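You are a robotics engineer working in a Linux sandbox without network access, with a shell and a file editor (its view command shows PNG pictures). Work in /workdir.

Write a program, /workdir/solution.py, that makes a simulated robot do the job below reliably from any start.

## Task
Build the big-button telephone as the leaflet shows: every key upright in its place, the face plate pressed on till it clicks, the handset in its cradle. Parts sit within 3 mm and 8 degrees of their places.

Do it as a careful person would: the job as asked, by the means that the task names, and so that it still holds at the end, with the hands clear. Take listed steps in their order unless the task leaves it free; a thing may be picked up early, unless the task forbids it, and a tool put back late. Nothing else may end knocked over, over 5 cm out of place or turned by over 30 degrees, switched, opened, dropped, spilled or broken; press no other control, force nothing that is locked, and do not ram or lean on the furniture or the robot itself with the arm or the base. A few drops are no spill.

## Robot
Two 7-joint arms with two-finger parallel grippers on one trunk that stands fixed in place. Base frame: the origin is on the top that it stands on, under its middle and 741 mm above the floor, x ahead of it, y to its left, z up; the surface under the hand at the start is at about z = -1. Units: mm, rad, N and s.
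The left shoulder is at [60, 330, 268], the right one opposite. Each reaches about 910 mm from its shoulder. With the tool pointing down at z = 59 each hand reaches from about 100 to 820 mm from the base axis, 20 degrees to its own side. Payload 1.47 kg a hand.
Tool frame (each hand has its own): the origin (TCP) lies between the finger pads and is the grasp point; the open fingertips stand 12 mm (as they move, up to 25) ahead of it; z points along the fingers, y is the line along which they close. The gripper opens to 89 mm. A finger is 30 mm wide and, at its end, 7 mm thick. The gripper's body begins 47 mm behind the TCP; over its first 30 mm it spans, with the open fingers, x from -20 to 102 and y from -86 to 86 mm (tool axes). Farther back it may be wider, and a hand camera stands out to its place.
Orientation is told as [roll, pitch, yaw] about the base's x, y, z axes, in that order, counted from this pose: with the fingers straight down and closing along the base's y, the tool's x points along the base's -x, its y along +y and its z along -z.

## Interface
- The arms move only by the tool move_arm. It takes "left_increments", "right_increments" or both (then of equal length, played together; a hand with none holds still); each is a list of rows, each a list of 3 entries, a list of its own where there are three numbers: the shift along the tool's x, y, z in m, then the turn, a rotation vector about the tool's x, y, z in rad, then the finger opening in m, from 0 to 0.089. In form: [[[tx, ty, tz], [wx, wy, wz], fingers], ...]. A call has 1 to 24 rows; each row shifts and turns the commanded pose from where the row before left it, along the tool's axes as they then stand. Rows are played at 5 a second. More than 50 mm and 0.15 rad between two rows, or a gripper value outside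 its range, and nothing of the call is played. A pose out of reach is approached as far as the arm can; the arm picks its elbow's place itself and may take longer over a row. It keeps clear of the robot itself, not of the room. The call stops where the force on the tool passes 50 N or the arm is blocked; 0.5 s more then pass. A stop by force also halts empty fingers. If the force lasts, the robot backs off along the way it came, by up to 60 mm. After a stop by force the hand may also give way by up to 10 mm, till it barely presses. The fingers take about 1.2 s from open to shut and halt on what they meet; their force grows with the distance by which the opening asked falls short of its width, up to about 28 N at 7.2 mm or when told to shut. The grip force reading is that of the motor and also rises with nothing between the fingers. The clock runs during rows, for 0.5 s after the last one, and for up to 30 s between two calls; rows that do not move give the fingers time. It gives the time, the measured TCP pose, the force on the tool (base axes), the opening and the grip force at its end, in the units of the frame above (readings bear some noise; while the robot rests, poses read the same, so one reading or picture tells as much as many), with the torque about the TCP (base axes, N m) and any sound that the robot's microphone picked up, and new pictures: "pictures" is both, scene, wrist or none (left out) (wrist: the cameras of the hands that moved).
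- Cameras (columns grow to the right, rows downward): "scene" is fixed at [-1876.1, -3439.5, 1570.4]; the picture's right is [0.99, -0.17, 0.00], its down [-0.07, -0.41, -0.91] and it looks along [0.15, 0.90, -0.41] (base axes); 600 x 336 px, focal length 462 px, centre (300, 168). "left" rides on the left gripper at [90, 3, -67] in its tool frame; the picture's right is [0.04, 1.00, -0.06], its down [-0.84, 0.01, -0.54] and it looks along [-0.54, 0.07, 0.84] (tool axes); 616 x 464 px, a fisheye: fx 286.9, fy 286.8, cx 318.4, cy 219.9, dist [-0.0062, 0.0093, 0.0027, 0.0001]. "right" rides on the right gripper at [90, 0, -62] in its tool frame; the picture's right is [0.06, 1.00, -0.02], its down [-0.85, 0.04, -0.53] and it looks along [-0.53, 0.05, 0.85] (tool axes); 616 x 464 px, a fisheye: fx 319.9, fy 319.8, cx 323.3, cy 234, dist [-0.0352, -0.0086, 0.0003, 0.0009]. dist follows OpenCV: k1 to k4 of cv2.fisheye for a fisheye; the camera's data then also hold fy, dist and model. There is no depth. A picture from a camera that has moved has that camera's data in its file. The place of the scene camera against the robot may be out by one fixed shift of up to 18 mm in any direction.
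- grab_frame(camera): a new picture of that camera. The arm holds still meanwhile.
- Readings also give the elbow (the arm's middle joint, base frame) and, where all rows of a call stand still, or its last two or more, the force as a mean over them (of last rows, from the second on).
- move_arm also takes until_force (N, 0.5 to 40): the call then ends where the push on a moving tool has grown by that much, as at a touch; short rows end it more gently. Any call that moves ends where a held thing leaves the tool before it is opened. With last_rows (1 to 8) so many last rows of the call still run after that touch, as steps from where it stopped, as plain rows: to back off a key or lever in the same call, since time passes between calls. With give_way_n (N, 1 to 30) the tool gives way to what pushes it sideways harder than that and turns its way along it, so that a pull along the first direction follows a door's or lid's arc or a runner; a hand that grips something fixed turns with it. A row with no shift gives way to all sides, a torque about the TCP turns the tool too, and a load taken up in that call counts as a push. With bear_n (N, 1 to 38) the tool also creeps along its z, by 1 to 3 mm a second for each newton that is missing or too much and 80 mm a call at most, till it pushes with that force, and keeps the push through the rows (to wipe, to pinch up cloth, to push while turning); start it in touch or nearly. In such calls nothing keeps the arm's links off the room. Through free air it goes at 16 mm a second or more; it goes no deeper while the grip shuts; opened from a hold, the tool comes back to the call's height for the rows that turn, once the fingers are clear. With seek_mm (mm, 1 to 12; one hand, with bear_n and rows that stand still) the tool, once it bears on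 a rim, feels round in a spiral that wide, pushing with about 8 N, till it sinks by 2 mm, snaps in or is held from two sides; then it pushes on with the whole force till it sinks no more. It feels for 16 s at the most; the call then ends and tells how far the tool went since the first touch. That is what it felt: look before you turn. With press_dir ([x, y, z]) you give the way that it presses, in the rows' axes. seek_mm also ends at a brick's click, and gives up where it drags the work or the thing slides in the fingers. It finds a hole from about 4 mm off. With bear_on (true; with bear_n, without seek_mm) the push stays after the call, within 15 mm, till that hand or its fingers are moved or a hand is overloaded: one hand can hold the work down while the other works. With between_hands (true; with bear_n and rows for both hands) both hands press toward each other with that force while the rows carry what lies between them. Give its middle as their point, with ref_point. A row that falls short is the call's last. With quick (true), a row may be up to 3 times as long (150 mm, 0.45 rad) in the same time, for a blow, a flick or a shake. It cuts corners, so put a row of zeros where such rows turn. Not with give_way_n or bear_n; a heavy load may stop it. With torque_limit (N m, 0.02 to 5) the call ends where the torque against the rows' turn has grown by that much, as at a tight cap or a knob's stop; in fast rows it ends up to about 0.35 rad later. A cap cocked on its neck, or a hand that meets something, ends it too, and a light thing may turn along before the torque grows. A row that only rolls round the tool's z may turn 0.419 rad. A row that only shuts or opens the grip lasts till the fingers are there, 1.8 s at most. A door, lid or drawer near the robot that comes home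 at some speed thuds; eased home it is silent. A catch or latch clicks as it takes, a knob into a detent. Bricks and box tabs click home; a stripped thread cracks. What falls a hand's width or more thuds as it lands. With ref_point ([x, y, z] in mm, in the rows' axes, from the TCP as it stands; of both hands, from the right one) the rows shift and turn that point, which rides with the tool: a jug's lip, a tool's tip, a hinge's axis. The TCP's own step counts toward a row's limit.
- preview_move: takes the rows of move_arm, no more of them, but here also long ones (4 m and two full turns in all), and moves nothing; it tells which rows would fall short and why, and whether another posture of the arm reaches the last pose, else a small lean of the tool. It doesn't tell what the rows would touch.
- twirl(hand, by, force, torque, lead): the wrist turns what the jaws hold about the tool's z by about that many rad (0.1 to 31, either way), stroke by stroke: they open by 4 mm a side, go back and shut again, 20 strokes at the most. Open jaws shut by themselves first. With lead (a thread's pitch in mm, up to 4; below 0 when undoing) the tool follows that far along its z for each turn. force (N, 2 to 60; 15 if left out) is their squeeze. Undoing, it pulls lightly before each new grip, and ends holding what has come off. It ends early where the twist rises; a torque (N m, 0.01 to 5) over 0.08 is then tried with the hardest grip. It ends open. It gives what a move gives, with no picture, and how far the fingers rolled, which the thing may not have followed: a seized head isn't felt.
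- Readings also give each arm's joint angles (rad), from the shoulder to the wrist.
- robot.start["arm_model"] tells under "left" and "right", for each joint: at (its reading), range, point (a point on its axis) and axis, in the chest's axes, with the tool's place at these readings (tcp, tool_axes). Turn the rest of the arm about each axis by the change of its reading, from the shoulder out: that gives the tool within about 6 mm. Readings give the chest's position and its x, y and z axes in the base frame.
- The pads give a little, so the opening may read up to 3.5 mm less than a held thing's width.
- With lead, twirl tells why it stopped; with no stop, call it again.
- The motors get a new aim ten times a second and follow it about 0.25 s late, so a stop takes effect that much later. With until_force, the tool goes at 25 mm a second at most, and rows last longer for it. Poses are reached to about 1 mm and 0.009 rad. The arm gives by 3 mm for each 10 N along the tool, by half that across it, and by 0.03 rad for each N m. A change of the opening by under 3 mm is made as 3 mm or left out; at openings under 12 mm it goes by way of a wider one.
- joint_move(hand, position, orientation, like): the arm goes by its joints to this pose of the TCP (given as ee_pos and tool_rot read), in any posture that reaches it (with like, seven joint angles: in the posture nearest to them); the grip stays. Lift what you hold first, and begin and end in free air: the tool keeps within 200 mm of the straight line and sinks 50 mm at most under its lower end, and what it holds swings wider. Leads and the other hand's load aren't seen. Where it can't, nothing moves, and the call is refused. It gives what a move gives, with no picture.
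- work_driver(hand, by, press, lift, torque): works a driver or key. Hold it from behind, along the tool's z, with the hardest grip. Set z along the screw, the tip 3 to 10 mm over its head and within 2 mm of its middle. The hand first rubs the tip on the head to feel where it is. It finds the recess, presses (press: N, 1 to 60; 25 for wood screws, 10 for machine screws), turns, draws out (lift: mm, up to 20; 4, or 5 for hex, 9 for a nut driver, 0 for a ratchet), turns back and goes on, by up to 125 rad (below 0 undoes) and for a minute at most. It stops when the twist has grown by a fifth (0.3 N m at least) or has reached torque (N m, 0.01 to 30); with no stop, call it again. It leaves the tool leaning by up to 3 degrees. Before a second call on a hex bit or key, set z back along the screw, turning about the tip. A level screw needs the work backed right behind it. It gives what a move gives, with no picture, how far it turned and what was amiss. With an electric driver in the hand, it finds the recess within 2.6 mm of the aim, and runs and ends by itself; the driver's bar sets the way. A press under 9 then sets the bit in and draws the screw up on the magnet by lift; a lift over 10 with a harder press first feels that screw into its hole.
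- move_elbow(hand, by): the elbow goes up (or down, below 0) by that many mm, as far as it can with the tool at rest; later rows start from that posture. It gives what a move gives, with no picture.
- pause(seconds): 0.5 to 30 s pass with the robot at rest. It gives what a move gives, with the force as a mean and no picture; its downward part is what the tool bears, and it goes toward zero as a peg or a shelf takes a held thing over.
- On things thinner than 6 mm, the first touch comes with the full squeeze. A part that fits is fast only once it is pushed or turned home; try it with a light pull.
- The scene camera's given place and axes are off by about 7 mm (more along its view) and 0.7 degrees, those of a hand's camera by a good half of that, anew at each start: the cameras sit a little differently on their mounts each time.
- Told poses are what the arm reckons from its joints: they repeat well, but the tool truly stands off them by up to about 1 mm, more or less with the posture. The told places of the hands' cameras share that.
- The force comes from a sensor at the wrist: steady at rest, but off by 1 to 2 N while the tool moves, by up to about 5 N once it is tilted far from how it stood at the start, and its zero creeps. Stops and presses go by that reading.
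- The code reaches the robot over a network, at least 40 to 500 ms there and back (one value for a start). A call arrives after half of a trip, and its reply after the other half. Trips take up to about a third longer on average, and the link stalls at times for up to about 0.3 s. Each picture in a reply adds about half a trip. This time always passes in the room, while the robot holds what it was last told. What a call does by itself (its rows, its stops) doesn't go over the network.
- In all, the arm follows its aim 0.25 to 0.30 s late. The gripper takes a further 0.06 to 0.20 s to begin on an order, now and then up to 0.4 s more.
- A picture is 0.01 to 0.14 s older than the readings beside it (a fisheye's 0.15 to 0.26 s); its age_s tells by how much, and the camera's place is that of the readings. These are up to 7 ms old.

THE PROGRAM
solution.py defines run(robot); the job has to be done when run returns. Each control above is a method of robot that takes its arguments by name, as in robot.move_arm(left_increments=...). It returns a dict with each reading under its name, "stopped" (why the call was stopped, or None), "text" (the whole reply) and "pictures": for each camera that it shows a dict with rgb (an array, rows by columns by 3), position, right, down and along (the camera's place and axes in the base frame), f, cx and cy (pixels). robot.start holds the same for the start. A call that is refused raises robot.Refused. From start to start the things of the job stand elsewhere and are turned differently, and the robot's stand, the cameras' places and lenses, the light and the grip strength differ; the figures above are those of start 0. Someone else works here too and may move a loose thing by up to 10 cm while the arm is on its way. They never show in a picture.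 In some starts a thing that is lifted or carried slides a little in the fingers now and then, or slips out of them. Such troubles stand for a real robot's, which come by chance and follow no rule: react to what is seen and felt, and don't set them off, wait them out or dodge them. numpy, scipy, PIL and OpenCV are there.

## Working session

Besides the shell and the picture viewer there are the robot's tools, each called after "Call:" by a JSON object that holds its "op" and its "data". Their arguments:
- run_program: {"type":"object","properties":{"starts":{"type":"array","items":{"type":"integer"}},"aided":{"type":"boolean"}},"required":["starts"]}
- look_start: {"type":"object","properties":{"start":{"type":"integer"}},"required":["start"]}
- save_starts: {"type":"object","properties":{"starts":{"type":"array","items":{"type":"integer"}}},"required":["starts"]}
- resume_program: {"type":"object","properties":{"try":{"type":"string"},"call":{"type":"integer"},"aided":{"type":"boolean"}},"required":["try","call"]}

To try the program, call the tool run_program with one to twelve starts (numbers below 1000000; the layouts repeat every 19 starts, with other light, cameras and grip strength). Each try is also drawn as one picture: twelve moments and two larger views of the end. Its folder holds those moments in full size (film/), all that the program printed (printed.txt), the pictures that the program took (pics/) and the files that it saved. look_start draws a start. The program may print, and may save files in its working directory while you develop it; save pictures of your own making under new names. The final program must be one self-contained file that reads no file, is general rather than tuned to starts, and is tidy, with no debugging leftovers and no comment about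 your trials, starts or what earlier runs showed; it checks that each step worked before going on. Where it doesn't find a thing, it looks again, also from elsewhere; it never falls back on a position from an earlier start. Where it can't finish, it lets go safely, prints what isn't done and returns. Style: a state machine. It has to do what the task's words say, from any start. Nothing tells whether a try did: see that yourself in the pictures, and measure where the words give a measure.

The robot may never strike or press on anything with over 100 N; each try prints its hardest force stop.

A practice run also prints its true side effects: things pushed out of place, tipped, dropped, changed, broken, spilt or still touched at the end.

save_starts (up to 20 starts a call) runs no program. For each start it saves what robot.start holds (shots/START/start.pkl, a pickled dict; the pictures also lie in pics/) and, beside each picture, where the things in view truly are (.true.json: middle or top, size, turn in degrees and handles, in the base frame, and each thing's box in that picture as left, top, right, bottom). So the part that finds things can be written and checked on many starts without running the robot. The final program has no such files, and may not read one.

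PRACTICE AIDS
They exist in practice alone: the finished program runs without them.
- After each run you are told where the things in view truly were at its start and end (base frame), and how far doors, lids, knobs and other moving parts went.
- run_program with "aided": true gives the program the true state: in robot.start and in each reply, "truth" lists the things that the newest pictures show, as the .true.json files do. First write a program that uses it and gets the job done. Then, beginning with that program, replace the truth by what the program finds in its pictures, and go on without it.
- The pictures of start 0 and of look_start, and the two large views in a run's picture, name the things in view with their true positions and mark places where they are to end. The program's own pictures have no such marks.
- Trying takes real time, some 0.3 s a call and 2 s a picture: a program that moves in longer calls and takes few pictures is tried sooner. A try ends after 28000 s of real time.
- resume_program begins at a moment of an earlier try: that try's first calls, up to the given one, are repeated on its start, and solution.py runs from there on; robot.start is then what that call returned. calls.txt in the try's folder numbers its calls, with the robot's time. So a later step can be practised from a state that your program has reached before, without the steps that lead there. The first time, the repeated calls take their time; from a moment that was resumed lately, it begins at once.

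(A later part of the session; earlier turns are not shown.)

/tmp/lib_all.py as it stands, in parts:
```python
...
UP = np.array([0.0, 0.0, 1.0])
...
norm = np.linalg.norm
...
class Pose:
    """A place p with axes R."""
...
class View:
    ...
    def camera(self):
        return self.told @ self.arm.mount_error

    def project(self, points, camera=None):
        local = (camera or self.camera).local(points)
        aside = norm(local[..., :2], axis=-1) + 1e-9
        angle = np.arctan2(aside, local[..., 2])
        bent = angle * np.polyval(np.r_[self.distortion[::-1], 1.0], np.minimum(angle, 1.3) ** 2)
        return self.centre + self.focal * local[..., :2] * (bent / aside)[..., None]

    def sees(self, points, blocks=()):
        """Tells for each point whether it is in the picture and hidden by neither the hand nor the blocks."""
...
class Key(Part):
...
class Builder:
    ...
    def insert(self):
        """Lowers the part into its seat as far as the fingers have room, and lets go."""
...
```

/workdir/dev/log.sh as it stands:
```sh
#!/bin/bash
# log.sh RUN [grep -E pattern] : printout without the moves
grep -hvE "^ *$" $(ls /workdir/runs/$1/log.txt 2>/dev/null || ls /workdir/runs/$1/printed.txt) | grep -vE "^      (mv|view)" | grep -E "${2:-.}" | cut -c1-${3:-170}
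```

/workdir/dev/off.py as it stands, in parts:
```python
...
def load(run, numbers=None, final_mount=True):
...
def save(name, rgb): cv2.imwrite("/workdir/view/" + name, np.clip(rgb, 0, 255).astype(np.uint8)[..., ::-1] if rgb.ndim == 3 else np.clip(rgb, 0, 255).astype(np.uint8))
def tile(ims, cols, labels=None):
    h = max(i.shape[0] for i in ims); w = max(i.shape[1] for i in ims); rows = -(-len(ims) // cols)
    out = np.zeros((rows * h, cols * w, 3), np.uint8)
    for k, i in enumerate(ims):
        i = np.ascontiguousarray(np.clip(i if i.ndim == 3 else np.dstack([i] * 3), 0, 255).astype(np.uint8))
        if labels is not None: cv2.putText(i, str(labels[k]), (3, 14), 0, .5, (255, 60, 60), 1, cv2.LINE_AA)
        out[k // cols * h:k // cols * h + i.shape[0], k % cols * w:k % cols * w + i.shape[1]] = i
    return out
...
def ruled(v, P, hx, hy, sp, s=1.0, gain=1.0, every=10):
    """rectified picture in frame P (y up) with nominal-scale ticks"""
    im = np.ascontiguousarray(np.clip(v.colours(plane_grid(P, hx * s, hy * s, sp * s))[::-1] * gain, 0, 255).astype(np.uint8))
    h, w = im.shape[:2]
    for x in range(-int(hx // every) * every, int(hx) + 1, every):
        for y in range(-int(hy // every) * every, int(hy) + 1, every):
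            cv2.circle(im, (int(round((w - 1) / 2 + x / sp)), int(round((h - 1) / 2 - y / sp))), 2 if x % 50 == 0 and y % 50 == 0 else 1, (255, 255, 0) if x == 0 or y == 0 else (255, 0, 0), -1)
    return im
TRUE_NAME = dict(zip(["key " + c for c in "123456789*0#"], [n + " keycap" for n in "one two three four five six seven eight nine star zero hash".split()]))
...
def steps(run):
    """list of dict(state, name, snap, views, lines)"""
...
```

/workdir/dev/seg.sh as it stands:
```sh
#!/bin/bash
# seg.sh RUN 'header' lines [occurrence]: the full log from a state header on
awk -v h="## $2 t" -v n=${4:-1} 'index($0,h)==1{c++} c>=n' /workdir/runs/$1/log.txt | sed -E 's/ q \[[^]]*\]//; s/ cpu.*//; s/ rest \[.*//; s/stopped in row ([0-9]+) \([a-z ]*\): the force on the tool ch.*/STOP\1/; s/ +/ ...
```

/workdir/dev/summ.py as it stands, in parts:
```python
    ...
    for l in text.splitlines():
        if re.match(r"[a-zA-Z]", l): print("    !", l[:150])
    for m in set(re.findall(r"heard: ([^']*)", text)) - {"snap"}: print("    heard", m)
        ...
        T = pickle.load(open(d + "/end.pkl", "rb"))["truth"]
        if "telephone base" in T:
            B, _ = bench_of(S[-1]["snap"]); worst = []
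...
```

```bash
cd /workdir && sed -i 's/if re.match(r"\[a-zA-Z\]", l): print/if re.match(r"[a-zA-Z]", l) and not l.startswith("Not done"): print/; s/if "telephone base" in T:/if "Not done" in text: print("    NOT DONE")\n        elif "telephone base" in T:/' dev/summ.py; grep -n -B8 -A5 "50 N\|passed\|overload" runs/013_start4/log.txt | sed -E 's/ +/ /g' | cut -c1-250; echo; dev/seg.sh 013_start4 "inspect display" 22 1 330
```

```text
732- height after push 7.4 [ 0.5 -0.1 4.5] [-0.63 0.12 7.45]
733- mv l t707.8 n6 [275.9 12.6 58.7] rot [-0.1 -0.2 83. ] e [-0.2 0.2 0. ] F [0.3 0. 1.1] w 18.5 27.9 q [ 0.9 0. 0.1 2.6 -0. 0.5 -0.7] {'bear_n': 1.0, 'give_way_n': 1.0} 
734- mv l t709.5 n5 [275.2 12.8 58.9] rot [-0.1 -0.2 83. ] e [-0.7 0.2 0.2] F [-1.4 0.3 1. ] w 20.7 0.0 q [ 0.9 0. 0.1 2.6 -0. 0.5 -0.7] {'give_way_n': 1.5} 
735- mv l t710.5 n2 [275.9 12.9 70.4] rot [-0.1 -0.2 83. ] e [0.7 0.1 0.2] F [-0.3 0.3 0.4] w 21.1 0.1 q [ 0.9 0. 0.1 2.6 -0. 0.6 -0.7] 
736-## press key 0 t710.5 cpu 44 real 993
737- mv l t712.0 n4 [277.5 12.4 72.3] rot [-0.1 -0.2 83. ] e [ 0.8 -0. 0.8] F [-0.3 0.1 0.4] w 0.0 22.1 q [ 0.9 0. 0.1 2.5 -0. 0.6 -0.7] 
738- mv l t713.4 n5 [276.8 11.6 65.6] rot [-0.1 -0.2 83. ] e [ 0.1 -0.8 13.7] F [0. 0. 0.4] w 0.0 22.2 q [ 0.9 0. 0.1 2.5 -0. 0.6 -0.7] {'until_force': 3.0} stopped in row 4 (left hand): the force on the tool changed by as much as was asked; the comm
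739- mv l t715.3 n6 [277.3 11.5 60.9] rot [ 0. 0.1 82.9] e [ 0.5 -0.1 -4.7] F [-1.3 0.7 12.1] w 0.0 21.7 q [ 0.9 0. 0.1 2.6 0. 0.6 -0.7] {'bear_n': 14.0, 'give_way_n': 1.0} 
740: mv l t716.3 n6 [276.9 12. 59.4] rot [ 0.1 0. 82.9] e [-0.4 0.5 -1.5] F [-0.5 0.7 2. ] w 0.0 22.2 q [ 0.9 0. 0.1 2.6 -0. 0.5 -0.7] {'bear_n': 30.0, 'give_way_n': 1.0} stopped in row 3 (left hand): the force on the tool passed its limit at 50 N (t
741: mv l t718.2 n6 [276.7 11.8 58.6] rot [-0.1 0.2 83. ] e [-0.2 -0.2 -0.8] F [-1.6 0.7 33.6] w 0.0 22.3 q [ 0.9 0. 0.1 2.6 -0. 0.5 -0.7] {'bear_n': 38.0, 'give_way_n': 1.0} ['stops so far: 1, the hardest at 50 N']
742- press [7.7 3. 1.5 0.7] [-1.6 0.7 33.6] False
743: mv l t720.0 n6 [272.4 17.6 59.1] rot [ 0.6 -0.4 83.1] e [-4.3 5.8 0.5] F [0.4 0. 1.2] w 0.0 22.5 q [ 0.9 0. 0.1 2.6 0. 0.6 -0.7] {'bear_n': 1.0, 'give_way_n': 1.0} ['stops so far: 1, the hardest at 50 N']
744: mv l t720.9 n1 [272.4 16.9 74.1] rot [ 0.6 -0.4 83. ] e [ 0. -0.7 0. ] F [-0.1 0.1 0.2] w 0.0 22.6 q [ 0.9 -0. 0.1 2.6 0. 0.6 -0.7] ['stops so far: 1, the hardest at 50 N']
745-## check key 0 t720.9 cpu 44 real 1014
746: mv l t722.4 n4 [272.5 16.9 96. ] rot [ 0.7 -0.5 83.1] e [ 0.1 -0.6 0.3] F [0.1 0.2 0.2] w 59.6 0.1 q [ 0.9 -0.1 0.1 2.5 0. 0.7 -0.7] ['stops so far: 1, the hardest at 50 N']
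747- view 87 
748- refit 0.95 (348.6, 36.3, 20.4) yaw -96.9 tilt 0.0 [ 0.03 -0.05 -0.29] 256
749- check 0.73 (-0.1, 0.3, 0.3) yaw 0.9 tilt 0.1 TRUE-est [ 0.2 -0.3 0.7] yaw -0 tilt 0
750-## choose key 0 t722.4 cpu 44 real 1016
751-## inspect key # t722.4 cpu 44 real 1016
752: mv l t724.8 n7 [ 321.1 -112.6 76.3] rot [-0.1 -0.6 80.2] e [ 0. -0.4 -0.1] F [-0.2 0.4 0.2] w 33.7 0.1 q [ 0.9 0.4 0.1 2. -0.1 0.7 -0.7] ['stops so far: 1, the hardest at 50 N']
753- view 88 
754- note key # (311.3, -178.1, 1.5) yaw -100.6 tilt 0.5 0.96
755-## pick key # t724.8 cpu 45 real 1019
756: mv l t727.5 n7 [ 311. -178.2 52.4] rot [ 0.4 -0.6 79.3] e [-0.4 0.2 -0.3] F [-0.1 0. 0.4] w 33.7 0.2 q [ 1. 0.6 0.1 1.8 -0.1 0.8 -0.6] ['stops so far: 1, the hardest at 50 N']
757- view 89 
758- free 0.99 (311.4, -178.2, 0.8) yaw -100.7 tilt 0.2
759- pick 0.99 (311.5, -178.2, 0.8) yaw -100.8 tilt 0.0 lean 0.00 open 34 TRUE-est [-0.5 -0.8 -0.1] yaw 1 tilt 0
760: mv l t728.5 n1 [ 312. -178.3 52.6] rot [-0.1 -0.1 79.3] e [ 0.5 -0.1 -0. ] F [0. 0.1 0.4] w 33.7 0.1 q [ 1. 0.6 0.1 1.8 -0.1 0.8 -0.6] ['stops so far: 1, the hardest at 50 N']
761: mv l t730.0 n3 [ 311.8 -178.2 31.4] rot [-0.1 -0.1 79.3] e [ 0.3 -0. -0.2] F [-0.1 0.2 0.4] w 33.7 0.1 q [ 1. 0.6 0.1 1.8 -0.1 0.7 -0.6] {'until_force': 5.0} ['stops so far: 1, the hardest at 50 N']
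762: mv l t731.5 n1 [ 311.8 -178.1 31.4] rot [-0.1 -0.1 79.3] e [ 0.3 0.1 -0.2] F [0. 0. 0.5] w 18.9 27.6 q [ 1. 0.6 0.1 1.8 -0.1 0.7 -0.6] ['stops so far: 1, the hardest at 50 N']
763: mv l t732.6 n2 [ 311.5 -177.8 44.9] rot [-0.1 -0.1 79.3] e [ 0. 0.4 -0.7] F [-0.1 0.2 0.2] w 18.9 27.8 q [ 1. 0.6 0.1 1.8 -0.1 0.8 -0.6] ['stops so far: 1, the hardest at 50 N']
764-## align key # t732.6 cpu 45 real 1029
765: mv l t735.5 n10 [273.1 -18. 72.5] rot [-0.1 -0.4 82.9] e [0. 0.2 0.2] F [-0.1 0.1 0.5] w 18.5 28.0 q [ 0.9 0.1 0.1 2.5 -0. 0.6 -0.7] ['stops so far: 1, the hardest at 50 N']
766- view 90 
767- hold 0.98 d [-0.08 0.06 0.32] deg [ 0.05 -0.86 -0.08] TRUE-est [-0.1 -1. 0.1] yaw 0 tilt 0
768- refit 0.85 (348.7, 36.4, 20.4) yaw -97.0 tilt 0.0 [0.07 0.03 0.01] 192
769-## insert key # t735.5 cpu 45 real 1034
770: mv l t736.8 n3 [273.2 -17.7 65.5] rot [ 0. 0.6 82.9] e [ 0. -0.1 -0. ] F [0. 0.3 0.4] w 18.5 27.8 q [ 0.9 0.1 0.1 2.5 -0. 0.6 -0.7] ['stops so far: 1, the hardest at 50 N']
771- over [ 0.06 0.01 13.62] [ 0.16 -0.07 0. ] entry 9.6 rest 6.8
772: mv l t738.4 n3 [273.3 -17.6 59.9] rot [ 0. 0.6 82.9] e [0.1 0. 1.3] F [0. 0. 0.4] w 18.5 27.9 q [ 0.9 0.1 0.1 2.5 -0. 0.6 -0.7] {'until_force': 5.0} stopped in row 3 (left hand): the force on the tool changed by as much as was asked; the command
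773- height 8.0 [0. 0. 0.4]
774: mv l t740.3 n6 [273.2 -17.5 59.4] rot [-0.2 0.7 82.9] e [-0.1 0.1 -0.5] F [-0.4 0.5 6. ] w 18.5 28.0 q [ 0.9 0.1 0.1 2.5 -0. 0.5 -0.7] {'bear_n': 6.0, 'give_way_n': 1.0} ['stops so far: 1, the hardest at 50 N']
775- height after push 7.5 [-0.4 0.5 6. ] [0.02 0.12 7.52]
776: mv l t742.2 n6 [272.6 -17. 59.3] rot [ 0. 0.6 82.9] e [-0.6 0.5 -0.1] F [ 0.5 -0.4 0.8] w 18.5 27.9 q [ 0.9 0.1 0.1 2.5 -0. 0.6 -0.7] {'bear_n': 1.0, 'give_way_n': 1.0} ['stops so far: 1, the hardest at 50 N']
777: mv l t743.9 n5 [272.1 -16.6 59.2] rot [ 0. 0.6 82.9] e [-0.5 0.4 -0.1] F [-1.6 0.5 0.9] w 20.7 0.1 q [ 0.9 0.1 0.1 2.5 -0. 0.6 -0.7] {'give_way_n': 1.5} ['stops so far: 1, the hardest at 50 N']
778: mv l t744.9 n2 [272.3 -16.7 71. ] rot [-0.1 0.6 82.9] e [ 0.2 -0.1 0.5] F [-0.1 0.3 0.3] w 21.1 0.1 q [ 0.9 0.1 0.1 2.5 -0. 0.6 -0.7] ['stops so far: 1, the hardest at 50 N']
779-## press key # t744.9 cpu 45 real 1055
780: mv l t746.4 n4 [273.1 -18. 70.9] rot [-0.1 0.1 82.9] e [ 0.1 0.1 -0.4] F [0.2 0.2 0.2] w 0.0 21.9 q [ 0.9 0.1 0.1 2.5 -0. 0.6 -0.7] ['stops so far: 1, the hardest at 50 N']
781: mv l t747.9 n5 [273.5 -18.4 63.5] rot [ 0. 0.1 82.9] e [ 0.5 -0.3 11.9] F [0.1 0.3 0.3] w 0.0 21.7 q [ 0.9 0.1 0.1 2.5 -0. 0.6 -0.7] {'until_force': 3.0} stopped in row 4 (left hand): the force on the tool changed by as much as was asked; the co
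782: mv l t749.8 n6 [273.9 -19.6 58.9] rot [-0.1 0. 82.9] e [ 0.4 -1.2 -4.6] F [-1.5 2.4 13.4] w 0.0 22.0 q [ 0.9 0.1 0.1 2.5 -0. 0.6 -0.7] {'bear_n': 14.0, 'give_way_n': 1.0} ['stops so far: 1, the hardest at 50 N']
783: mv l t751.6 n6 [273.8 -19.6 58.7] rot [-0.4 0.2 82.9] e [-0.1 0. -0.2] F [-0.7 1.2 28.8] w 0.0 22.0 q [ 0.9 0.1 0.1 2.5 -0. 0.6 -0.6] {'bear_n': 30.0, 'give_way_n': 1.0} ['stops so far: 1, the hardest at 50 N']
784: mv l t753.5 n6 [273.7 -19.7 58.5] rot [-0.5 0. 83. ] e [-0.1 -0.1 -0.2] F [ 0.4 0.9 38.4] w 0.0 22.1 q [ 0.9 0.1 0.1 2.5 -0. 0.6 -0.6] {'bear_n': 38.0, 'give_way_n': 1.0} ['stops so far: 1, the hardest at 50 N']
785- press [5.9 1.3 1.1 0.9] [ 0.4 0.9 38.4] False
786: mv l t755.4 n6 [269.5 -12.9 59.1] rot [ 0.7 -1.1 83. ] e [-4.2 6.8 0.6] F [ 0. -0.2 2.7] w 0.0 22.3 q [ 0.9 0.1 0.1 2.5 -0. 0.6 -0.6] {'bear_n': 1.0, 'give_way_n': 1.0} ['stops so far: 1, the hardest at 50 N']
787: mv l t756.3 n1 [269.2 -12.6 72.4] rot [ 0.7 -1.2 83. ] e [-0.3 0.3 -1.7] F [-0.1 0.2 0.2] w 0.0 21.8 q [ 0.9 0.1 0.1 2.5 -0. 0.6 -0.7] ['stops so far: 1, the hardest at 50 N']
788-## check key # t756.3 cpu 45 real 1080
789: mv l t757.8 n4 [268.5 -12.9 95.3] rot [ 0.5 -1.3 83. ] e [-0.9 -0.1 -0.1] F [0. 0. 0.2] w 59.6 0.1 q [ 0.9 0. 0.1 2.5 -0. 0.7 -0.7] ['stops so far: 1, the hardest at 50 N']
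790- view 91 
791- refit 0.90 (348.5, 36.6, 20.5) yaw -96.9 tilt 0.0 [-0.24 0.22 0.03] 240
792- check 0.79 (-0.7, -0.2, 0.5) yaw -0.0 tilt 0.1 TRUE-est [0.1 0.1 0.7] yaw -0 tilt 1
793-## choose key # t757.8 cpu 45 real 1082
794-## inspect face plate t757.8 cpu 45 real 1082
795: mv l t760.9 n11 [378.7 249.8 116.7] rot [-0.4 -0.3 84.8] e [-0.7 0.3 0.8] F [-0.2 -0.1 0.2] w 28.9 0.1 q [ 0.5 -0.3 -0.3 2.7 -0.1 0.7 -1.3] ['stops so far: 1, the hardest at 50 N']
796- view 92 
797- inspect 1.00 (356.2, 232.4, 7.2) yaw -94.8 tilt 0.4
798- note face plate (356.2, 232.4, 7.2) yaw -94.8 tilt 0.4 1.00
799-## pick face plate t760.9 cpu 45 real 1086
800: mv l t763.4 n6 [383.4 230.7 61.9] rot [ 0. 0.4 85.2] e [0.2 0.5 0.7] F [-0.1 0. 0.6] w 28.9 0.1 q [ 0.6 -0.1 -0.3 2.7 -0. 0.5 -1.3] ['stops so far: 1, the hardest at 50 N']
801- view 93 
802- free 0.98 (355.9, 232.7, 7.3) yaw -94.8 tilt 0.3
803- pick 0.96 (355.8, 232.7, 7.4) yaw -94.9 tilt 0.0 lean 0.00 open 29 
804: mv l t764.4 n1 [383.4 230.6 62. ] rot [-0.1 -0.2 85.2] e [0.7 0.2 0.7] F [-0.2 0.2 0.5] w 28.9 0.0 q [ 0.6 -0.1 -0.3 2.7 -0.1 0.5 -1.3] ['stops so far: 1, the hardest at 50 N']
805: mv l t766.1 n4 [382.7 230.9 36.9] rot [ 0. -0.1 85.2] e [0. 0.5 0.2] F [0. 0.1 0.6] w 28.9 0.0 q [ 0.6 -0. -0.3 2.7 -0. 0.4 -1.3] {'until_force': 5.0} ['stops so far: 1, the hardest at 50 N']
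806: mv l t767.5 n1 [382.8 230.9 37. ] rot [-0.1 -0.2 85.2] e [0.1 0.5 0.3] F [0.2 0.2 1. ] w 12.9 28.2 q [ 0.6 -0. -0.3 2.7 -0. 0.4 -1.3] ['stops so far: 1, the hardest at 50 N']
807: mv l t768.6 n2 [382.8 231. 51.3] rot [-0.1 -0.1 85.2] e [0.1 0.6 0.6] F [-0.3 0.2 -0.2] w 12.9 27.6 q [ 0.6 -0.1 -0.3 2.7 -0. 0.5 -1.3] ['stops so far: 1, the hardest at 50 N']
808-## align face plate t768.6 cpu 45 real 1095
809: mv l t771.6 n11 [372. 1.4 72. ] rot [ 0. -0.4 83.1] e [ 0.2 -0.1 0.7] F [-0.2 0.3 -0.2] w 12.9 28.0 q [ 0.8 0.2 0. 2.3 -0. 0.7 -0.9] ['stops so far: 1, the hardest at 50 N']
810- view 94 
811- hold 0.82 d [-0.28 -0.7 0.09] deg [-0.11 -0.05 0.12] 
812- refit hidden
813-## insert face plate t771.6 cpu 45 real 1100
814: mv l t773.0 n3 [371.1 1.3 66.9] rot [ 0. -0.4 83.1] e [ 0.1 -0.1 0.1] F [ 0. 0. -0.1] w 12.9 28.3 q [ 0.8 0.2 0. 2.3 -0. 0.6 -0.9] ['stops so far: 1, the hardest at 50 N']
815- over [ 0.07 0.06 16.71] [ 0.23 0.08 -0.13] entry 12.5 rest 0.0
816: mv l t775.1 n7 [371.5 1. 52.7] rot [-0.3 -0.3 83.2] e [ 0.5 -0.4 6.5] F [-0.3 0.2 0.9] w 12.9 27.9 q [ 0.8 0.2 -0. 2.3 -0. 0.6 -0.9] {'until_force': 5.0} stopped in row 7 (left hand): the force on the tool changed by as much as was asked; the co
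817- height 2.5 [-0.3 0.2 0.9]
818: mv l t776.7 n5 [371.9 1. 53. ] rot [-0.4 -0.3 83.2] e [0.4 0. 0.3] F [1.7 0.4 1.2] w 15.9 0.0 q [ 0.8 0.2 -0. 2.3 -0. 0.6 -0.9] {'give_way_n': 1.5} ['stops so far: 1, the hardest at 50 N']
819: mv l t777.8 n2 [371. 1.6 68. ] rot [-0.4 -0.3 83.2] e [-0.9 0.6 -0.8] F [-0.3 0. 0.2] w 15.9 0.1 q [ 0.8 0.2 -0. 2.3 -0. 0.6 -0.9] ['stops so far: 1, the hardest at 50 N']
820-## press face plate t777.8 cpu 46 real 1112
821: mv l t779.3 n4 [372. 1.4 75.9] rot [ 0.2 0.1 83.2] e [ 0.3 0.3 -0.7] F [0. 0.1 0.3] w 0.0 21.9 q [ 0.8 0.2 -0. 2.3 0. 0.7 -0.9] ['stops so far: 1, the hardest at 50 N']
822: mv l t781.1 n6 [372.1 1. 62.5] rot [ 0.2 0.1 83.2] e [ 0.4 -0.1 8.5] F [-0.7 0.1 1.7] w 0.0 21.5 q [ 0.8 0.2 -0. 2.3 0. 0.6 -0.9] {'until_force': 3.0} stopped in row 6 (left hand): the force on the tool changed by as much as was asked; the comma
823: mv l t783.0 n6 [372.4 0.7 62. ] rot [ 0.1 0. 83.1] e [ 0.3 -0.3 -0.5] F [-0.4 0.3 12.2] w 0.0 21.7 q [ 0.8 0.2 -0. 2.3 0. 0.6 -0.9] {'bear_n': 14.0, 'give_way_n': 1.0} ['stops so far: 1, the hardest at 50 N']
824: mv l t784.8 n6 [371.9 1. 61.2] rot [ 0. 0.1 83.1] e [-0.5 0.3 -0.8] F [-1.4 1.3 25.8] w 0.0 22.2 q [ 0.8 0.2 -0. 2.3 0. 0.6 -0.9] {'bear_n': 26.0, 'give_way_n': 1.0} ['heard: snap', 'stops so far: 1, the hardest at 50 N']
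825- press [2.5 2. 1.2] [-1.4 1.3 25.8] True
826: mv l t786.7 n6 [368. 5. 61.6] rot [ 0.8 -0.5 83.1] e [-3.9 4. 0.4] F [0.5 0.2 1.5] w 0.0 22.4 q [ 0.8 0.2 -0. 2.3 0. 0.6 -0.9] {'bear_n': 1.0, 'give_way_n': 1.0} ['stops so far: 1, the hardest at 50 N']
827: mv l t787.6 n1 [368. 5. 76.2] rot [ 0.9 -0.5 83.1] e [ 0. 0. -0.4] F [-0.1 0.3 0.3] w 0.0 22.0 q [ 0.8 0.2 -0. 2.3 0. 0.7 -0.9] ['stops so far: 1, the hardest at 50 N']
828-## check face plate t787.6 cpu 46 real 1128
829: mv l t789.1 n4 [368.5 4.8 95.8] rot [ 0.8 -0.5 83.1] e [ 0.5 -0.2 0.3] F [-0.3 0.1 0.4] w 59.9 0.0 q [ 0.8 0.1 -0. 2.3 0. 0.7 -0.9] ['stops so far: 1, the hardest at 50 N']
830- view 95 
831- refit 0.86 (348.4, 35.6, 21.0) yaw -97.0 tilt 0.0 [-0.06 -1.02 0.56] 115
832- check 0.80 (0.5, 0.3, 1.5) yaw -0.2 tilt 0.7 
833-## choose face plate t789.1 cpu 46 real 1130
834-## inspect handset t789.1 cpu 46 real 1130
835: mv l t792.9 n14 [369.6 360.3 132.7] rot [ 0.1 0.1 165.7] e [ 0.3 -0.4 0.7] F [-0.2 -0.1 0.4] w 59.9 0.1 q [ 0.2 -0.4 -0.3 2.7 -0.2 0.8 -0.2] ['stops so far: 1, the hardest at 50 N']
836- view 96 
837- inspect 0.98 (370.4, 360.8, 0.9) yaw 75.8 tilt 0.9
838- note handset (370.4, 360.8, 0.9) yaw 75.8 tilt 0.9 0.98
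839-## pick handset t792.9 cpu 46 real 1134
840: mv l t795.2 n5 [369.3 360.7 76.3] rot [ -0.4 0.9 165.8] e [-0.5 -0.1 0.4] F [0. 0.1 0.6] w 59.9 0.0 q [ 0.2 -0.3 -0.4 2.8 -0.2 0.6 -0.2] ['stops so far: 1, the hardest at 50 N']
841- view 97 
842- free 0.97 (370.0, 361.0, 0.5) yaw 75.8 tilt 0.6
843- pick 0.96 (369.9, 360.9, 0.4) yaw 75.8 tilt 0.0 lean 0.00 open 60 TRUE-est [0.1 0.1 0.3] yaw 0 tilt 0
844: mv l t796.2 n1 [369.9 360.5 76.1] rot [ 0.1 -0.1 165.8] e [ 0. -0.4 0.2] F [ 0. -0.1 0.4] w 59.9 0.1 q [ 0.2 -0.3 -0.4 2.8 -0.2 0.6 -0.2] ['stops so far: 1, the hardest at 50 N']
845: mv l t798.2 n5 [369.7 361.1 43.5] rot [ 0.2 -0.1 165.8] e [-0.2 0.2 0.7] F [ 0. -0.1 0.4] w 59.9 0.2 q [ 0.3 -0.1 -0.4 2.8 -0.1 0.5 -0.3] {'until_force': 5.0} ['stops so far: 1, the hardest at 50 N']
846: mv l t800.2 n1 [370.1 361.1 43.8] rot [ -0.1 0.1 165.8] e [0.2 0.2 1. ] F [-0.9 -0.3 3.1] w 44.4 27.2 q [ 0.3 -0.1 -0.4 2.8 -0.1 0.4 -0.3] ['stops so far: 1, the hardest at 50 N']
847: mv l t801.3 n2 [369.9 360.6 57.4] rot [ -0.1 -0.1 165.8] e [ 0. -0.3 0.6] F [ 0. 0.1 -0.6] w 44.4 27.6 q [ 0.3 -0.2 -0.4 2.8 -0.1 0.5 -0.2] ['stops so far: 1, the hardest at 50 N']
848-## align handset t801.3 cpu 46 real 1145
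849: mv l t804.1 n10 [364.6 166.5 93.8] rot [ -0.2 0.2 172.9] e [-0.2 -0.3 0.5] F [-0.1 0.3 -0.5] w 44.4 27.7 q [ 0.5 -0.2 0. 2.7 -0. 0.6 0.4] ['stops so far: 1, the hardest at 50 N']
850- view 98 
851- hold 0.92 d [ 0.08 -0.11 0.36] deg [-0.13 0.06 -0.03] TRUE-est [0.4 0.3 0.7] yaw 0 tilt 0
852- refit 0.74 (348.7, 35.8, 21.0) yaw -97.0 tilt 0.0 [ 0.3 0.24 -0.04] 91
853-## insert handset t804.1 cpu 46 real 1150
854: mv l t806.9 n10 [356.6 100.1 68.6] rot [ -0.2 0.2 172.9] e [-0.2 0.2 -0.1] F [ 0.1 0.2 -0.5] w 44.4 27.3 q [ 0.5 -0. 0.1 2.6 -0. 0.6 0.5] ['stops so far: 1, the hardest at 50 N']
855- over [-0.05 0.26 13.5 ] [ 0.02 -0.18 -0.12] entry 9.6 rest 0.0
856: mv l t808.8 n6 [356.9 99.7 56.7] rot [ -0.2 0.1 172.9] e [ 0.1 -0.2 5.6] F [-0.1 0.2 1.1] w 44.4 27.1 q [ 0.5 0. 0.1 2.6 -0. 0.5 0.5] {'until_force': 5.0} stopped in row 6 (left hand): the force on the tool changed by as much as was asked; the c
857- height 1.6 [-0.1 0.2 1.1]
858: mv l t810.4 n5 [356.9 99.7 56.7] rot [ -0.2 0.1 172.9] e [0. 0. 0.] F [-0.3 0.1 0.6] w 46.6 0.1 q [ 0.5 0. 0.1 2.6 -0. 0.5 0.5] {'give_way_n': 1.5} ['stops so far: 1, the hardest at 50 N']
859: mv l t811.7 n3 [356.5 100.1 80. ] rot [ -0.2 0.1 172.9] e [-0.4 0.4 -0.3] F [-0.1 0.2 0.5] w 46.6 0.1 q [ 0.5 -0. 0.1 2.6 0. 0.6 0.5] ['stops so far: 1, the hardest at 50 N']
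860-## check handset t811.7 cpu 46 real 1159
861: mv l t813.1 n4 [356.3 100.5 96.2] rot [ -0.2 0.1 172.9] e [-0.5 0.7 0.2] F [-0.2 0. 0.5] w 59.6 0.0 q [ 0.5 -0.1 0.1 2.6 0. 0.7 0.5] ['stops so far: 1, the hardest at 50 N']
862- view 99 
863- refit 0.95 (349.5, 35.7, 21.6) yaw -96.9 tilt 0.0 [ 0.8 -0.12 0.58] 74
864- check 0.72 (0.4, -0.4, 0.7) yaw -0.1 tilt 0.4 TRUE-est [-0.4 0. 1.8] yaw 180 tilt 0
865-## choose handset t813.1 cpu 46 real 1161
866-## withdraw t813.1 cpu 46 real 1161
867: mv l t817.5 n17 [328.4 460.1 330. ] rot [-0.2 0.2 46. ] e [-1.6 0.1 0. ] F [-0.3 0.2 0.6] w 59.6 0.1 q [ 0.6 -0.9 -0.7 2.3 -0.5 1.6 -2.2] ['stops so far: 1, the hardest at 50 N']

## inspect display t207.8
display, inspect: out of reach
## inspect display t207.8
## search display t207.8
 mv l t210.4 n8 [489.3 -19.7 132.3] rot [ 0. 20.1 -14. ] e [-0.5 0.3 0. ] F [ 0.2 -0.3 -0.4] w 88.8 0.0 
 view 24 
 mv l t214.9 n14 [329.6 460.3 329.8] rot [-0.1 0.2 46. ] e [-0.4 0.3 -0.2] F [-0.1 -0.3 0. ] w 88.8 0.0 
 mv r t218.7 n15 [464.7 -70.4 139.1] rot [ 0.1 20.4 7. ] e [-1.2 0.3 -0.5] F [0.1 0.1 0.4] w 88.8 0.1 
 view 25 
 mv r t221.9 n8 [301.6 -86.9 140.1] rot [ 0.1 20.1 20.8] e [-0.3 0.2 0.5] F [0. 0.1 0.4] w 88.8 0.0 
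 view 26 
 note display (396.9, -5.0, -0.3) yaw 82.8 tilt 0.4 0.85
## inspect display t221.9
display, inspect: out of reach
## inspect display t221.9
## search display t221.9
 mv r t225.5 n9 [483.7 10.6 139.7] rot [ 0. 20.3 12.7] e [0.1 0.1 0.1] F [0.3 0.1 0.6] w 88.8 0.0 
 view 27 
 mv r t227.9 n4 [490.1 -17.2 139.7] rot [ 0. 20.3 10.2] e [0.1 0.2 0.1] F [0.3 0.2 0.4] w 88.8 0.0 
 view 28 
 mv r t231.1 n8 [325.4 -35.2 139.9] rot [ 0. 20. 23.2] e [-0.3 -0.4 0.3] F [0.3 0.1 0.7] w 88.8 0.1 
 view 29 
```

```bash
cd /workdir && dev/seg.sh 013_start8 "pick key 2" 18;  dev/log.sh 013_start8 "  pick|hold" | cut -c1-140 | head -24; dev/seg.sh 013_start8 "inspect key 9" 12 1 330
```

```text
## pick key 2 t412.9
 mv r t416.5 n7 [473. 49.1 59.1] rot [ 0.3 0.7 -66.6] e [-0.3 -0.4 -0.5] F [-0.3 0.1 -0.3] w 40.3 0.1 
 view 44 
 free 0.91 (473.6, 50.1, 7.2) yaw 23.5 tilt 1.3
 pick 0.90 (473.5, 49.9, 7.3) yaw 23.3 tilt 0.0 lean 0.00 open 41 TRUE-est [ 0.5 -0.9 -0.7] yaw -0 tilt 0
 mv r t417.9 n1 [473.4 49.7 59.1] rot [ 0.1 0.2 -66.7] e [-0.1 -0.2 -0.4] F [-0.5 0.1 -0.3] w 40.3 0.0 
 mv r t419.9 n3 [473.3 49.3 37.3] rot [ 0.1 0.2 -66.6] e [-0.2 -0.6 -0.8] F [-0.5 0.2 0.1] w 40.3 0.1 {'until_force': 5.0} 
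 mv r t421.6 n1 [473.5 49.5 37.8] rot [ 0.1 0.3 -66.6] e [ 0. -0.4 -0.3] F [-0.6 0.2 0.3] w 25.1 28.3 
 mv r t422.9 n2 [473. 49.7 51.9] rot [ 0.2 0.3 -66.6] e [-0.5 -0.2 -0.2] F [-0.4 0.4 -0.3] w 25.1 27.4 
## align key 2 t422.9
 mv r t428.4 n21 [338.6 40.7 78.7] rot [ -0.1 0.4 174.7] e [-0.7 -0.7 -0.5] F [-0.2 0.3 -0.4] w 25.1 27.9 
 view 45 
 hold 0.90 d [ 0.15 -0.24 -0.89] deg [ 0.02 0.44 -0.06] TRUE-est [-1.2 0.1 -1.5] yaw 0 tilt 0
 refit 0.91 (339.7, 74.2, 27.5) yaw -95.6 tilt 0.0 [ 0.67 -0.17 0.16] 256
## insert key 2 t428.4
key 2, insert: held too deep to go in beside its neighbours
## align key 2 t428.4
 mv r t431.2 n6 [339.7 40.7 78.3] rot [ 0. -0.3 174.5] e [-0.4 -0.3 -0.2] F [-0.2 0.1 -0.5] w 25.1 27.1 
    pick 0.94 (445.5, -142.0, 13.2) yaw 110.3 tilt 0.0 lean 0.00 open 48 TRUE-est [-0.5 -0.  -1.1] yaw -0 tilt 0
    hold 0.82 d [ 0.44 -0.05  0.7 ] deg [-0.1  -0.1   0.01] TRUE-est [-0.3  0.8 -0.6] yaw -0 tilt 0
    pick 0.94 (504.9, 292.7, 5.8) yaw 6.7 tilt 0.0 lean 0.00 open 49 TRUE-est [-0.9 -0.7 -0.2] yaw 30 tilt 0
    hold 0.72 d [-0.2  -0.34  0.16] deg [-0.03 -0.49 -0.  ] TRUE-est [-1.   0.5  0.8] yaw 31 tilt 0
    pick 0.76 (387.3, -372.1, 5.5) yaw 176.4 tilt 0.0 lean 0.00 open 42 TRUE-est [0.7 0.1 1.1] yaw 180 tilt 0
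    hold 0.63 d [-0.45 -0.24  0.34] deg [ 0.02 -1.12  0.16] TRUE-est [1.  0.3 0.5] yaw 180 tilt 1
    pick 0.96 (261.0, -342.5, 8.0) yaw 108.8 tilt 0.0 lean 0.18 open 41 TRUE-est [-1.  -0.5 -1.4] yaw 0 tilt 0
    hold 0.98 d [ 0.11 -0.2   0.28] deg [ 0.08 -1.   -0.08] TRUE-est [ 1.1  0.1 -1.2] yaw 1 tilt 0
    pick 0.90 (473.5, 49.9, 7.3) yaw 23.3 tilt 0.0 lean 0.00 open 41 TRUE-est [ 0.5 -0.9 -0.7] yaw -0 tilt 0
    hold 0.90 d [ 0.15 -0.24 -0.89] deg [ 0.02  0.44 -0.06] TRUE-est [-1.2  0.1 -1.5] yaw 0 tilt 0
    hold 0.90 d [ 0.07 -0.02 -0.16] deg [ 0.03  0.07 -0.08] TRUE-est [-1.   0.1 -2.2] yaw -1 tilt 1
    pick 1.00 (269.6, -85.0, 7.7) yaw -95.4 tilt 0.0 lean 0.00 open 41 TRUE-est [-0.6  0.  -1.2] yaw -1 tilt 0
    hold 0.92 d [ 0.33 -0.22 -0.37] deg [ 0.01  0.59 -0.04] TRUE-est [-0.2  0.  -1.4] yaw -1 tilt 0
    pick 0.94 (195.6, -177.1, 5.5) yaw -33.1 tilt 0.0 lean 0.00 open 41 TRUE-est [-0.6 -0.9  1.1] yaw 0 tilt 0
    hold 0.91 d [ 0.4   0.11 -0.09] deg [-0.04  0.58  0.04] TRUE-est [-1.2 -0.8  0.2] yaw -0 tilt 0
    pick 0.99 (343.0, -82.9, 6.4) yaw -151.2 tilt 0.0 lean 0.00 open 34 TRUE-est [-0.  -0.1  0.2] yaw 0 tilt 0
    hold 0.96 d [ 0.25 -0.08 -0.38] deg [ 0.04  0.64 -0.01] TRUE-est [-0.1  0.4 -0.4] yaw -1 tilt 0
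    hold 0.99 d [-0.06  0.04 -0.05] deg [0.   0.09 0.01] TRUE-est [-0.4 -0.  -0.4] yaw 0 tilt 1
    pick 1.00 (319.2, -88.4, 6.7) yaw -95.3 tilt 0.0 lean 0.00 open 34 TRUE-est [-0.2 -0.6 -0.1] yaw 0 tilt 0
    hold 0.99 d [ 0.27 -0.09  0.49] deg [ 0.08  0.59 -0.05] TRUE-est [-0.6  0.2  0.1] yaw 0 tilt 1
    pick 0.93 (313.1, -306.6, 6.6) yaw 166.1 tilt 0.0 lean 0.00 open 41 TRUE-est [-0.1 -0.4  0. ] yaw -0 tilt 0
    hold 0.90 d [0.12 0.06 0.24] deg [ 0.09 -0.13 -0.06] TRUE-est [-0.3 -0.3 -0. ] yaw 1 tilt 0
    pick 0.99 (96.8, -165.4, -1.1) yaw -131.1 tilt 0.0 lean 0.00 open 41 TRUE-est [ 0.2 -0.6 -0.3] yaw 0 tilt 0
    hold 0.95 d [ 0.05 -0.11 -0.29] deg [ 0.01 -0.38 -0.01] TRUE-est [-0.2  0.3 -0.7] yaw -1 tilt 0
## inspect key 9 t823.5
key 9, inspect: out of reach
## inspect key 9 t823.5
## search key 9 t823.5
 mv r t827.4 n11 [149.1 4.2 140.9] rot [-0.2 20. 50.7] e [-0.1 0.3 -0.4] F [ 0. 0.2 -0.3] w 88.9 0.0 
 view 90 
 note key 9 (81.9, -43.7, 1.5) yaw 111.1 tilt 0.7 0.94
## inspect key 9 t827.4
key 9, inspect: out of reach
## inspect key 9 t827.4
## search key 9 t827.4
 mv r t830.2 n4 [149.2 4.3 140.9] rot [-0.2 20. 50.7] e [ 0.3 0.5 -0.4] F [ 0. 0.3 -0.3] w 88.9 0.1 
```

```bash
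cd /workdir && grep -h -m1 -o "stopped in row.*as was asked.*" runs/013_start4/log.txt | cut -c1-300; grep -h -m1 -o "passed its limit.*" runs/013_start4/log.txt | cut -c1-300; grep -h preview runs/013_start8/log.txt | cut -c1-130 | head -4; python3 - <<'EOF'
import sys; sys.path.insert(0, "/workdir/dev")
from off import *
ims=[]
for run,n in (("013_start8",90),("012_start5",62),("012_start5",63),("012_start18",59)):
    v=load(run,[n])[n]; im=v.raw.copy()
    a=np.linspace(0,6.28,60)
    for r,z in ((62,0),(62,100),(25,200)):
        for p in v.project(np.c_[r*np.cos(a),r*np.sin(a),0*a+z]): cv2.circle(im,tuple(p.astype(int).tolist()),1,(255,0,0),-1)
    ims.append(im); print(v.camera.p)
save("m.png",tile(ims,2))
EOF
```

```text
stopped in row 7 (left hand): the force on the tool changed by as much as was asked; the commanded pose now lies on the row's line, as far along as the tool got 
passed its limit at 50 N (the readings are from after the stop); the commanded pose is now the measured one ['stops so far: 1, the hardest at 50 N']
    preview right hand would fall short: row 3 (row 3: joint 1 at its end (1 is at the shoulder); short by 18.0 mm and 0.035 rad; 
    preview right hand would fall short: row 11 (row 11: joint 1 at its end (1 is at the shoulder); short by 17.0 mm and 0.017 rad
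    preview right hand would fall short: row 5, 6, 7 (row 5: joint 1 at its end (1 is at the shoulder); short by 12.0 mm and 0.017
    preview left hand would fall short: row 2 (row 2: joint 1 at its end (1 is at the shoulder); short by 11.0 mm and 0.017 rad; a
[111.91 -42.38 235.16]
[144.33 129.82 134.86]
[143.55 130.16  99.9 ]
[188.76  40.88 154.28]
```

View /workdir/view/m.png

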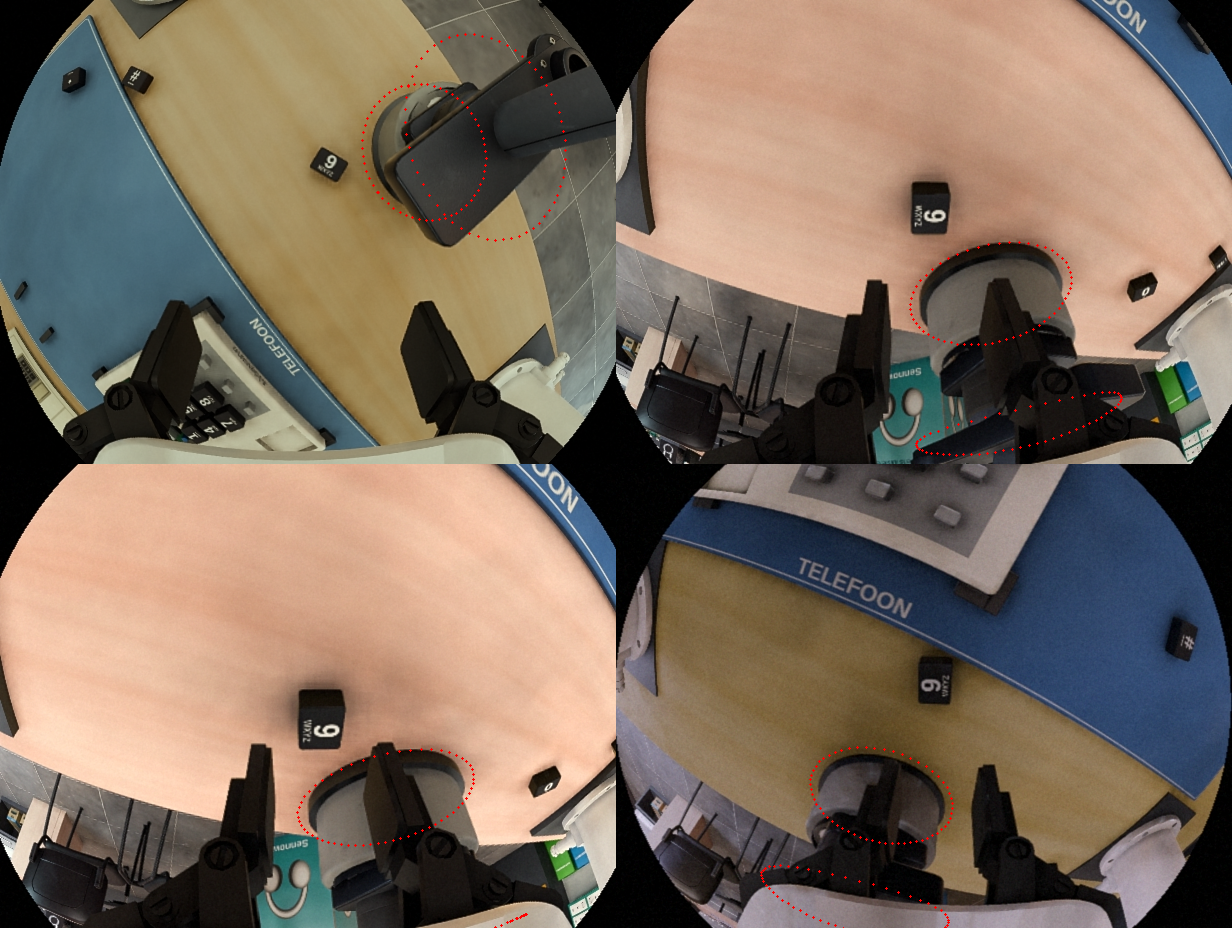

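```bash
cd /workdir && python3 - <<'EOF'
import sys; sys.path.insert(0, "/workdir/dev")
from off import *
cands=[]
for run in ("013_start17","013_start6","013_start8"):
    for n,v in load(run).items():
        pts=np.array([[0,0,0],[0,0,100],[0,60,100],[0,-60,100.],[0,0,150]])
        if v.sees(pts).all() and norm(v.camera.p[:2])<330: cands.append((run,n,v))
seen=[];ims=[]
for run,n,v in cands:
    if all(norm(v.camera.p-q)>110 for q in seen):
        seen.append(v.camera.p); print(run,n,v.camera.p)
        d=v.camera.p[:2]/norm(v.camera.p[:2]); R=np.column_stack([[-d[1],d[0],0],UP,[d[0],d[1],0]])
        ims.append(ruled(v,Pose((0,0,90),R),110,110,0.6,gain=1.5,every=25))
        ims.append(ruled(v,Pose((0,0,100)),110,110,0.6,gain=1.5,every=25))
save("m.png",tile(ims[0:8:2]+ims[1:8:2],len(ims[0:8:2])))
EOF
```

```text
013_start17 26 [ 96.73 110.69 235.76]
013_start6 42 [  20.77 -132.69  230.37]
013_start8 90 [111.91 -42.38 235.16]
```

View /workdir/view/m.png

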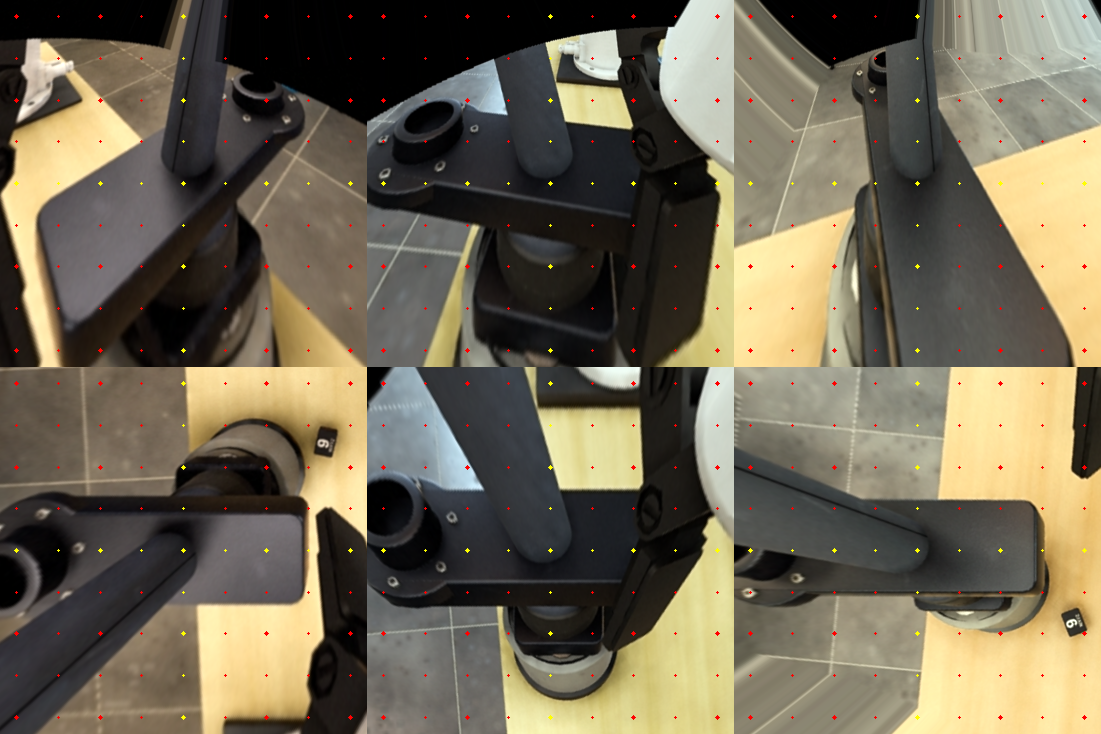

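```bash
cd /workdir && dev/seg.sh 012_start2 "align face plate" 14 | grep -v view; for r in runs/01[23]*; do dev/log.sh $(basename $r) | grep -A6 "## align face" | grep -E "hold|over|height" | tr -s ' ' | tr -d '\n' | cut -c1-200; echo; done; python3 - <<'EOF'
import sys; sys.path.insert(0, "/workdir/dev")
from off import *
for f in sorted(glob.glob("/workdir/runs/012_start2/w*.pkl"))[-14:]:
    T=pickle.load(open(f,"rb"))["truth"]; print(f[-7:-4],"".join(str(T[TRUE_NAME["key "+c]]["tilt"]) for c in Key.SIGNS),end=" | ")
print([(s["state"],s["views"]) for s in steps("012_start2") if s["name"]=="face plate" and s["views"]])
EOF
```

```text
## align face plate t858.3
 mv l t862.0 n12 [370.5 104.7 72.7] rot [ 0.3 -0.2 93.7] e [-0.2 0.3 -1.3] F [-0.2 0.7 -0.5] w 14.0 27.8 
 hold 0.77 d [-0.33 -0.43 -0.17] deg [ 0.25 -0.09 -0.01] 
 refit 0.81 (340.1, 136.4, 21.3) yaw -86.0 tilt 0.0 [ 0.83 -0.17 0.38]
## insert face plate t862.0
 mv l t865.0 n3 [371.1 104.8 68.1] rot [ 0.3 -0.2 93.7] e [-0.4 0.7 -0.6] F [ 0.2 0.7 -0.6] w 14.0 27.3 
 mv l t866.3 n2 [371.4 103.7 67.8] rot [ 0.3 -0.2 93.6] e [ 0. 0.2 -0.8] F [ 0.1 0.7 -0.4] w 14.0 28.3 
 mv l t867.7 n2 [371.4 103.8 67.5] rot [ 0.3 -0.2 94.2] e [ 0. 0.2 -1. ] F [ 0.1 0.6 -0.4] w 14.0 27.9 
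 over [-0.08 -0.34 16.24] [0.15 0.05 0.25] entry 13.5 rest 0.0
 mv l t869.2 n7 [371.5 103.9 66.1] rot [ 0.6 -0.3 94.1] e [ 0.1 0.3 18.8] F [ 0.1 0.9 -0.9] w 14.0 27.6 {'until_force': 5.0} STOP3
 height 14.8 [ 0.1 0.9 -0.9]
 mv l t872.6 n3 [370.8 104.9 53.5] rot [ 0.5 -0.5 93.9] e [ -0.7 1. -12.6] F [0.1 1.2 0.8] w 14.0 28.0 {'bear_n': 6.0, 'seek_mm': 3.0} stopped in row 3 (left hand): it sa
 height after seek 2.2 [0.1 1.2 0.8] [-0.67 0.8 2.23]
 hold 0.75 d [-0.07 0.41 0.07] deg [-0.62 0.08 0.25]  over [ 0.1 -0.5 17.55] [-0.02 -0.39 -0.02] entry 12.8 rest 0.0 height 1.7 [-0.9 -0.2 0.3]

 hold 0.77 d [-0.33 -0.43 -0.17] deg [ 0.25 -0.09 -0.01]  over [-0.08 -0.34 16.24] [0.15 0.05 0.25] entry 13.5 rest 0.0 height 14.8 [ 0.1 0.9 -0.9] height after seek 2.2 [0.1 1.2 0.8] [-0.67 0.8 2.23]

 hold 0.51 d [2.13 0.18 0.52] deg [ 0.2 -0.25 -0.39]  over [ 0.15 0.27 16.7 ] [-0.04 0.2 0.12] entry 13.4 rest 0.0 height 14.5 [-0.2 -0.6 0.9] height after seek 14.2 [ 0.4 -2.1 4.3] [-2.04 0.76 14.2 ]

 hold 0.82 d [-0.16 0.43 -0.31] deg [-0.32 -0.15 -0.3 ]  over [ 0.51 0.08 16.81] [ 0.18 -0.26 0.04] entry 13.0 rest 0.0 height 7.2 [ 0.1 0. -0.5] height after push 1.7 [ 0.2 -0.2 4.8] [ 0.37 -0.5 1.74


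 hold 0.82 d [-0.28 -0.7 0.09] deg [-0.11 -0.05 0.12]  over [ 0.07 0.06 16.71] [ 0.23 0.08 -0.13] entry 12.5 rest 0.0 height 2.5 [-0.3 0.2 0.9]



 hold 0.82 d [ 0.71 0.59 -0.76] deg [-0.03 -0.94 -0.38]  over [ 0.17 0.22 16.22] [-0.13 -0.15 -0.06] entry 12.6 rest 0.0 height 2.5 [-0.1 -0.1 0.2]

076 411312601100 | 077 411312601100 | 078 411312601100 | 079 411312601100 | 080 411312601101 | 081 411312603102 | 082 411312603102 | 083 411312603102 | 084 411312603102 | 085 420312602002 | 086 420312602002 | 087 420312602002 | 088 420312602002 | 089 420312602002 | [('inspect', [82]), ('pick', [83]), ('align', [84]), ('check', [85])]
```

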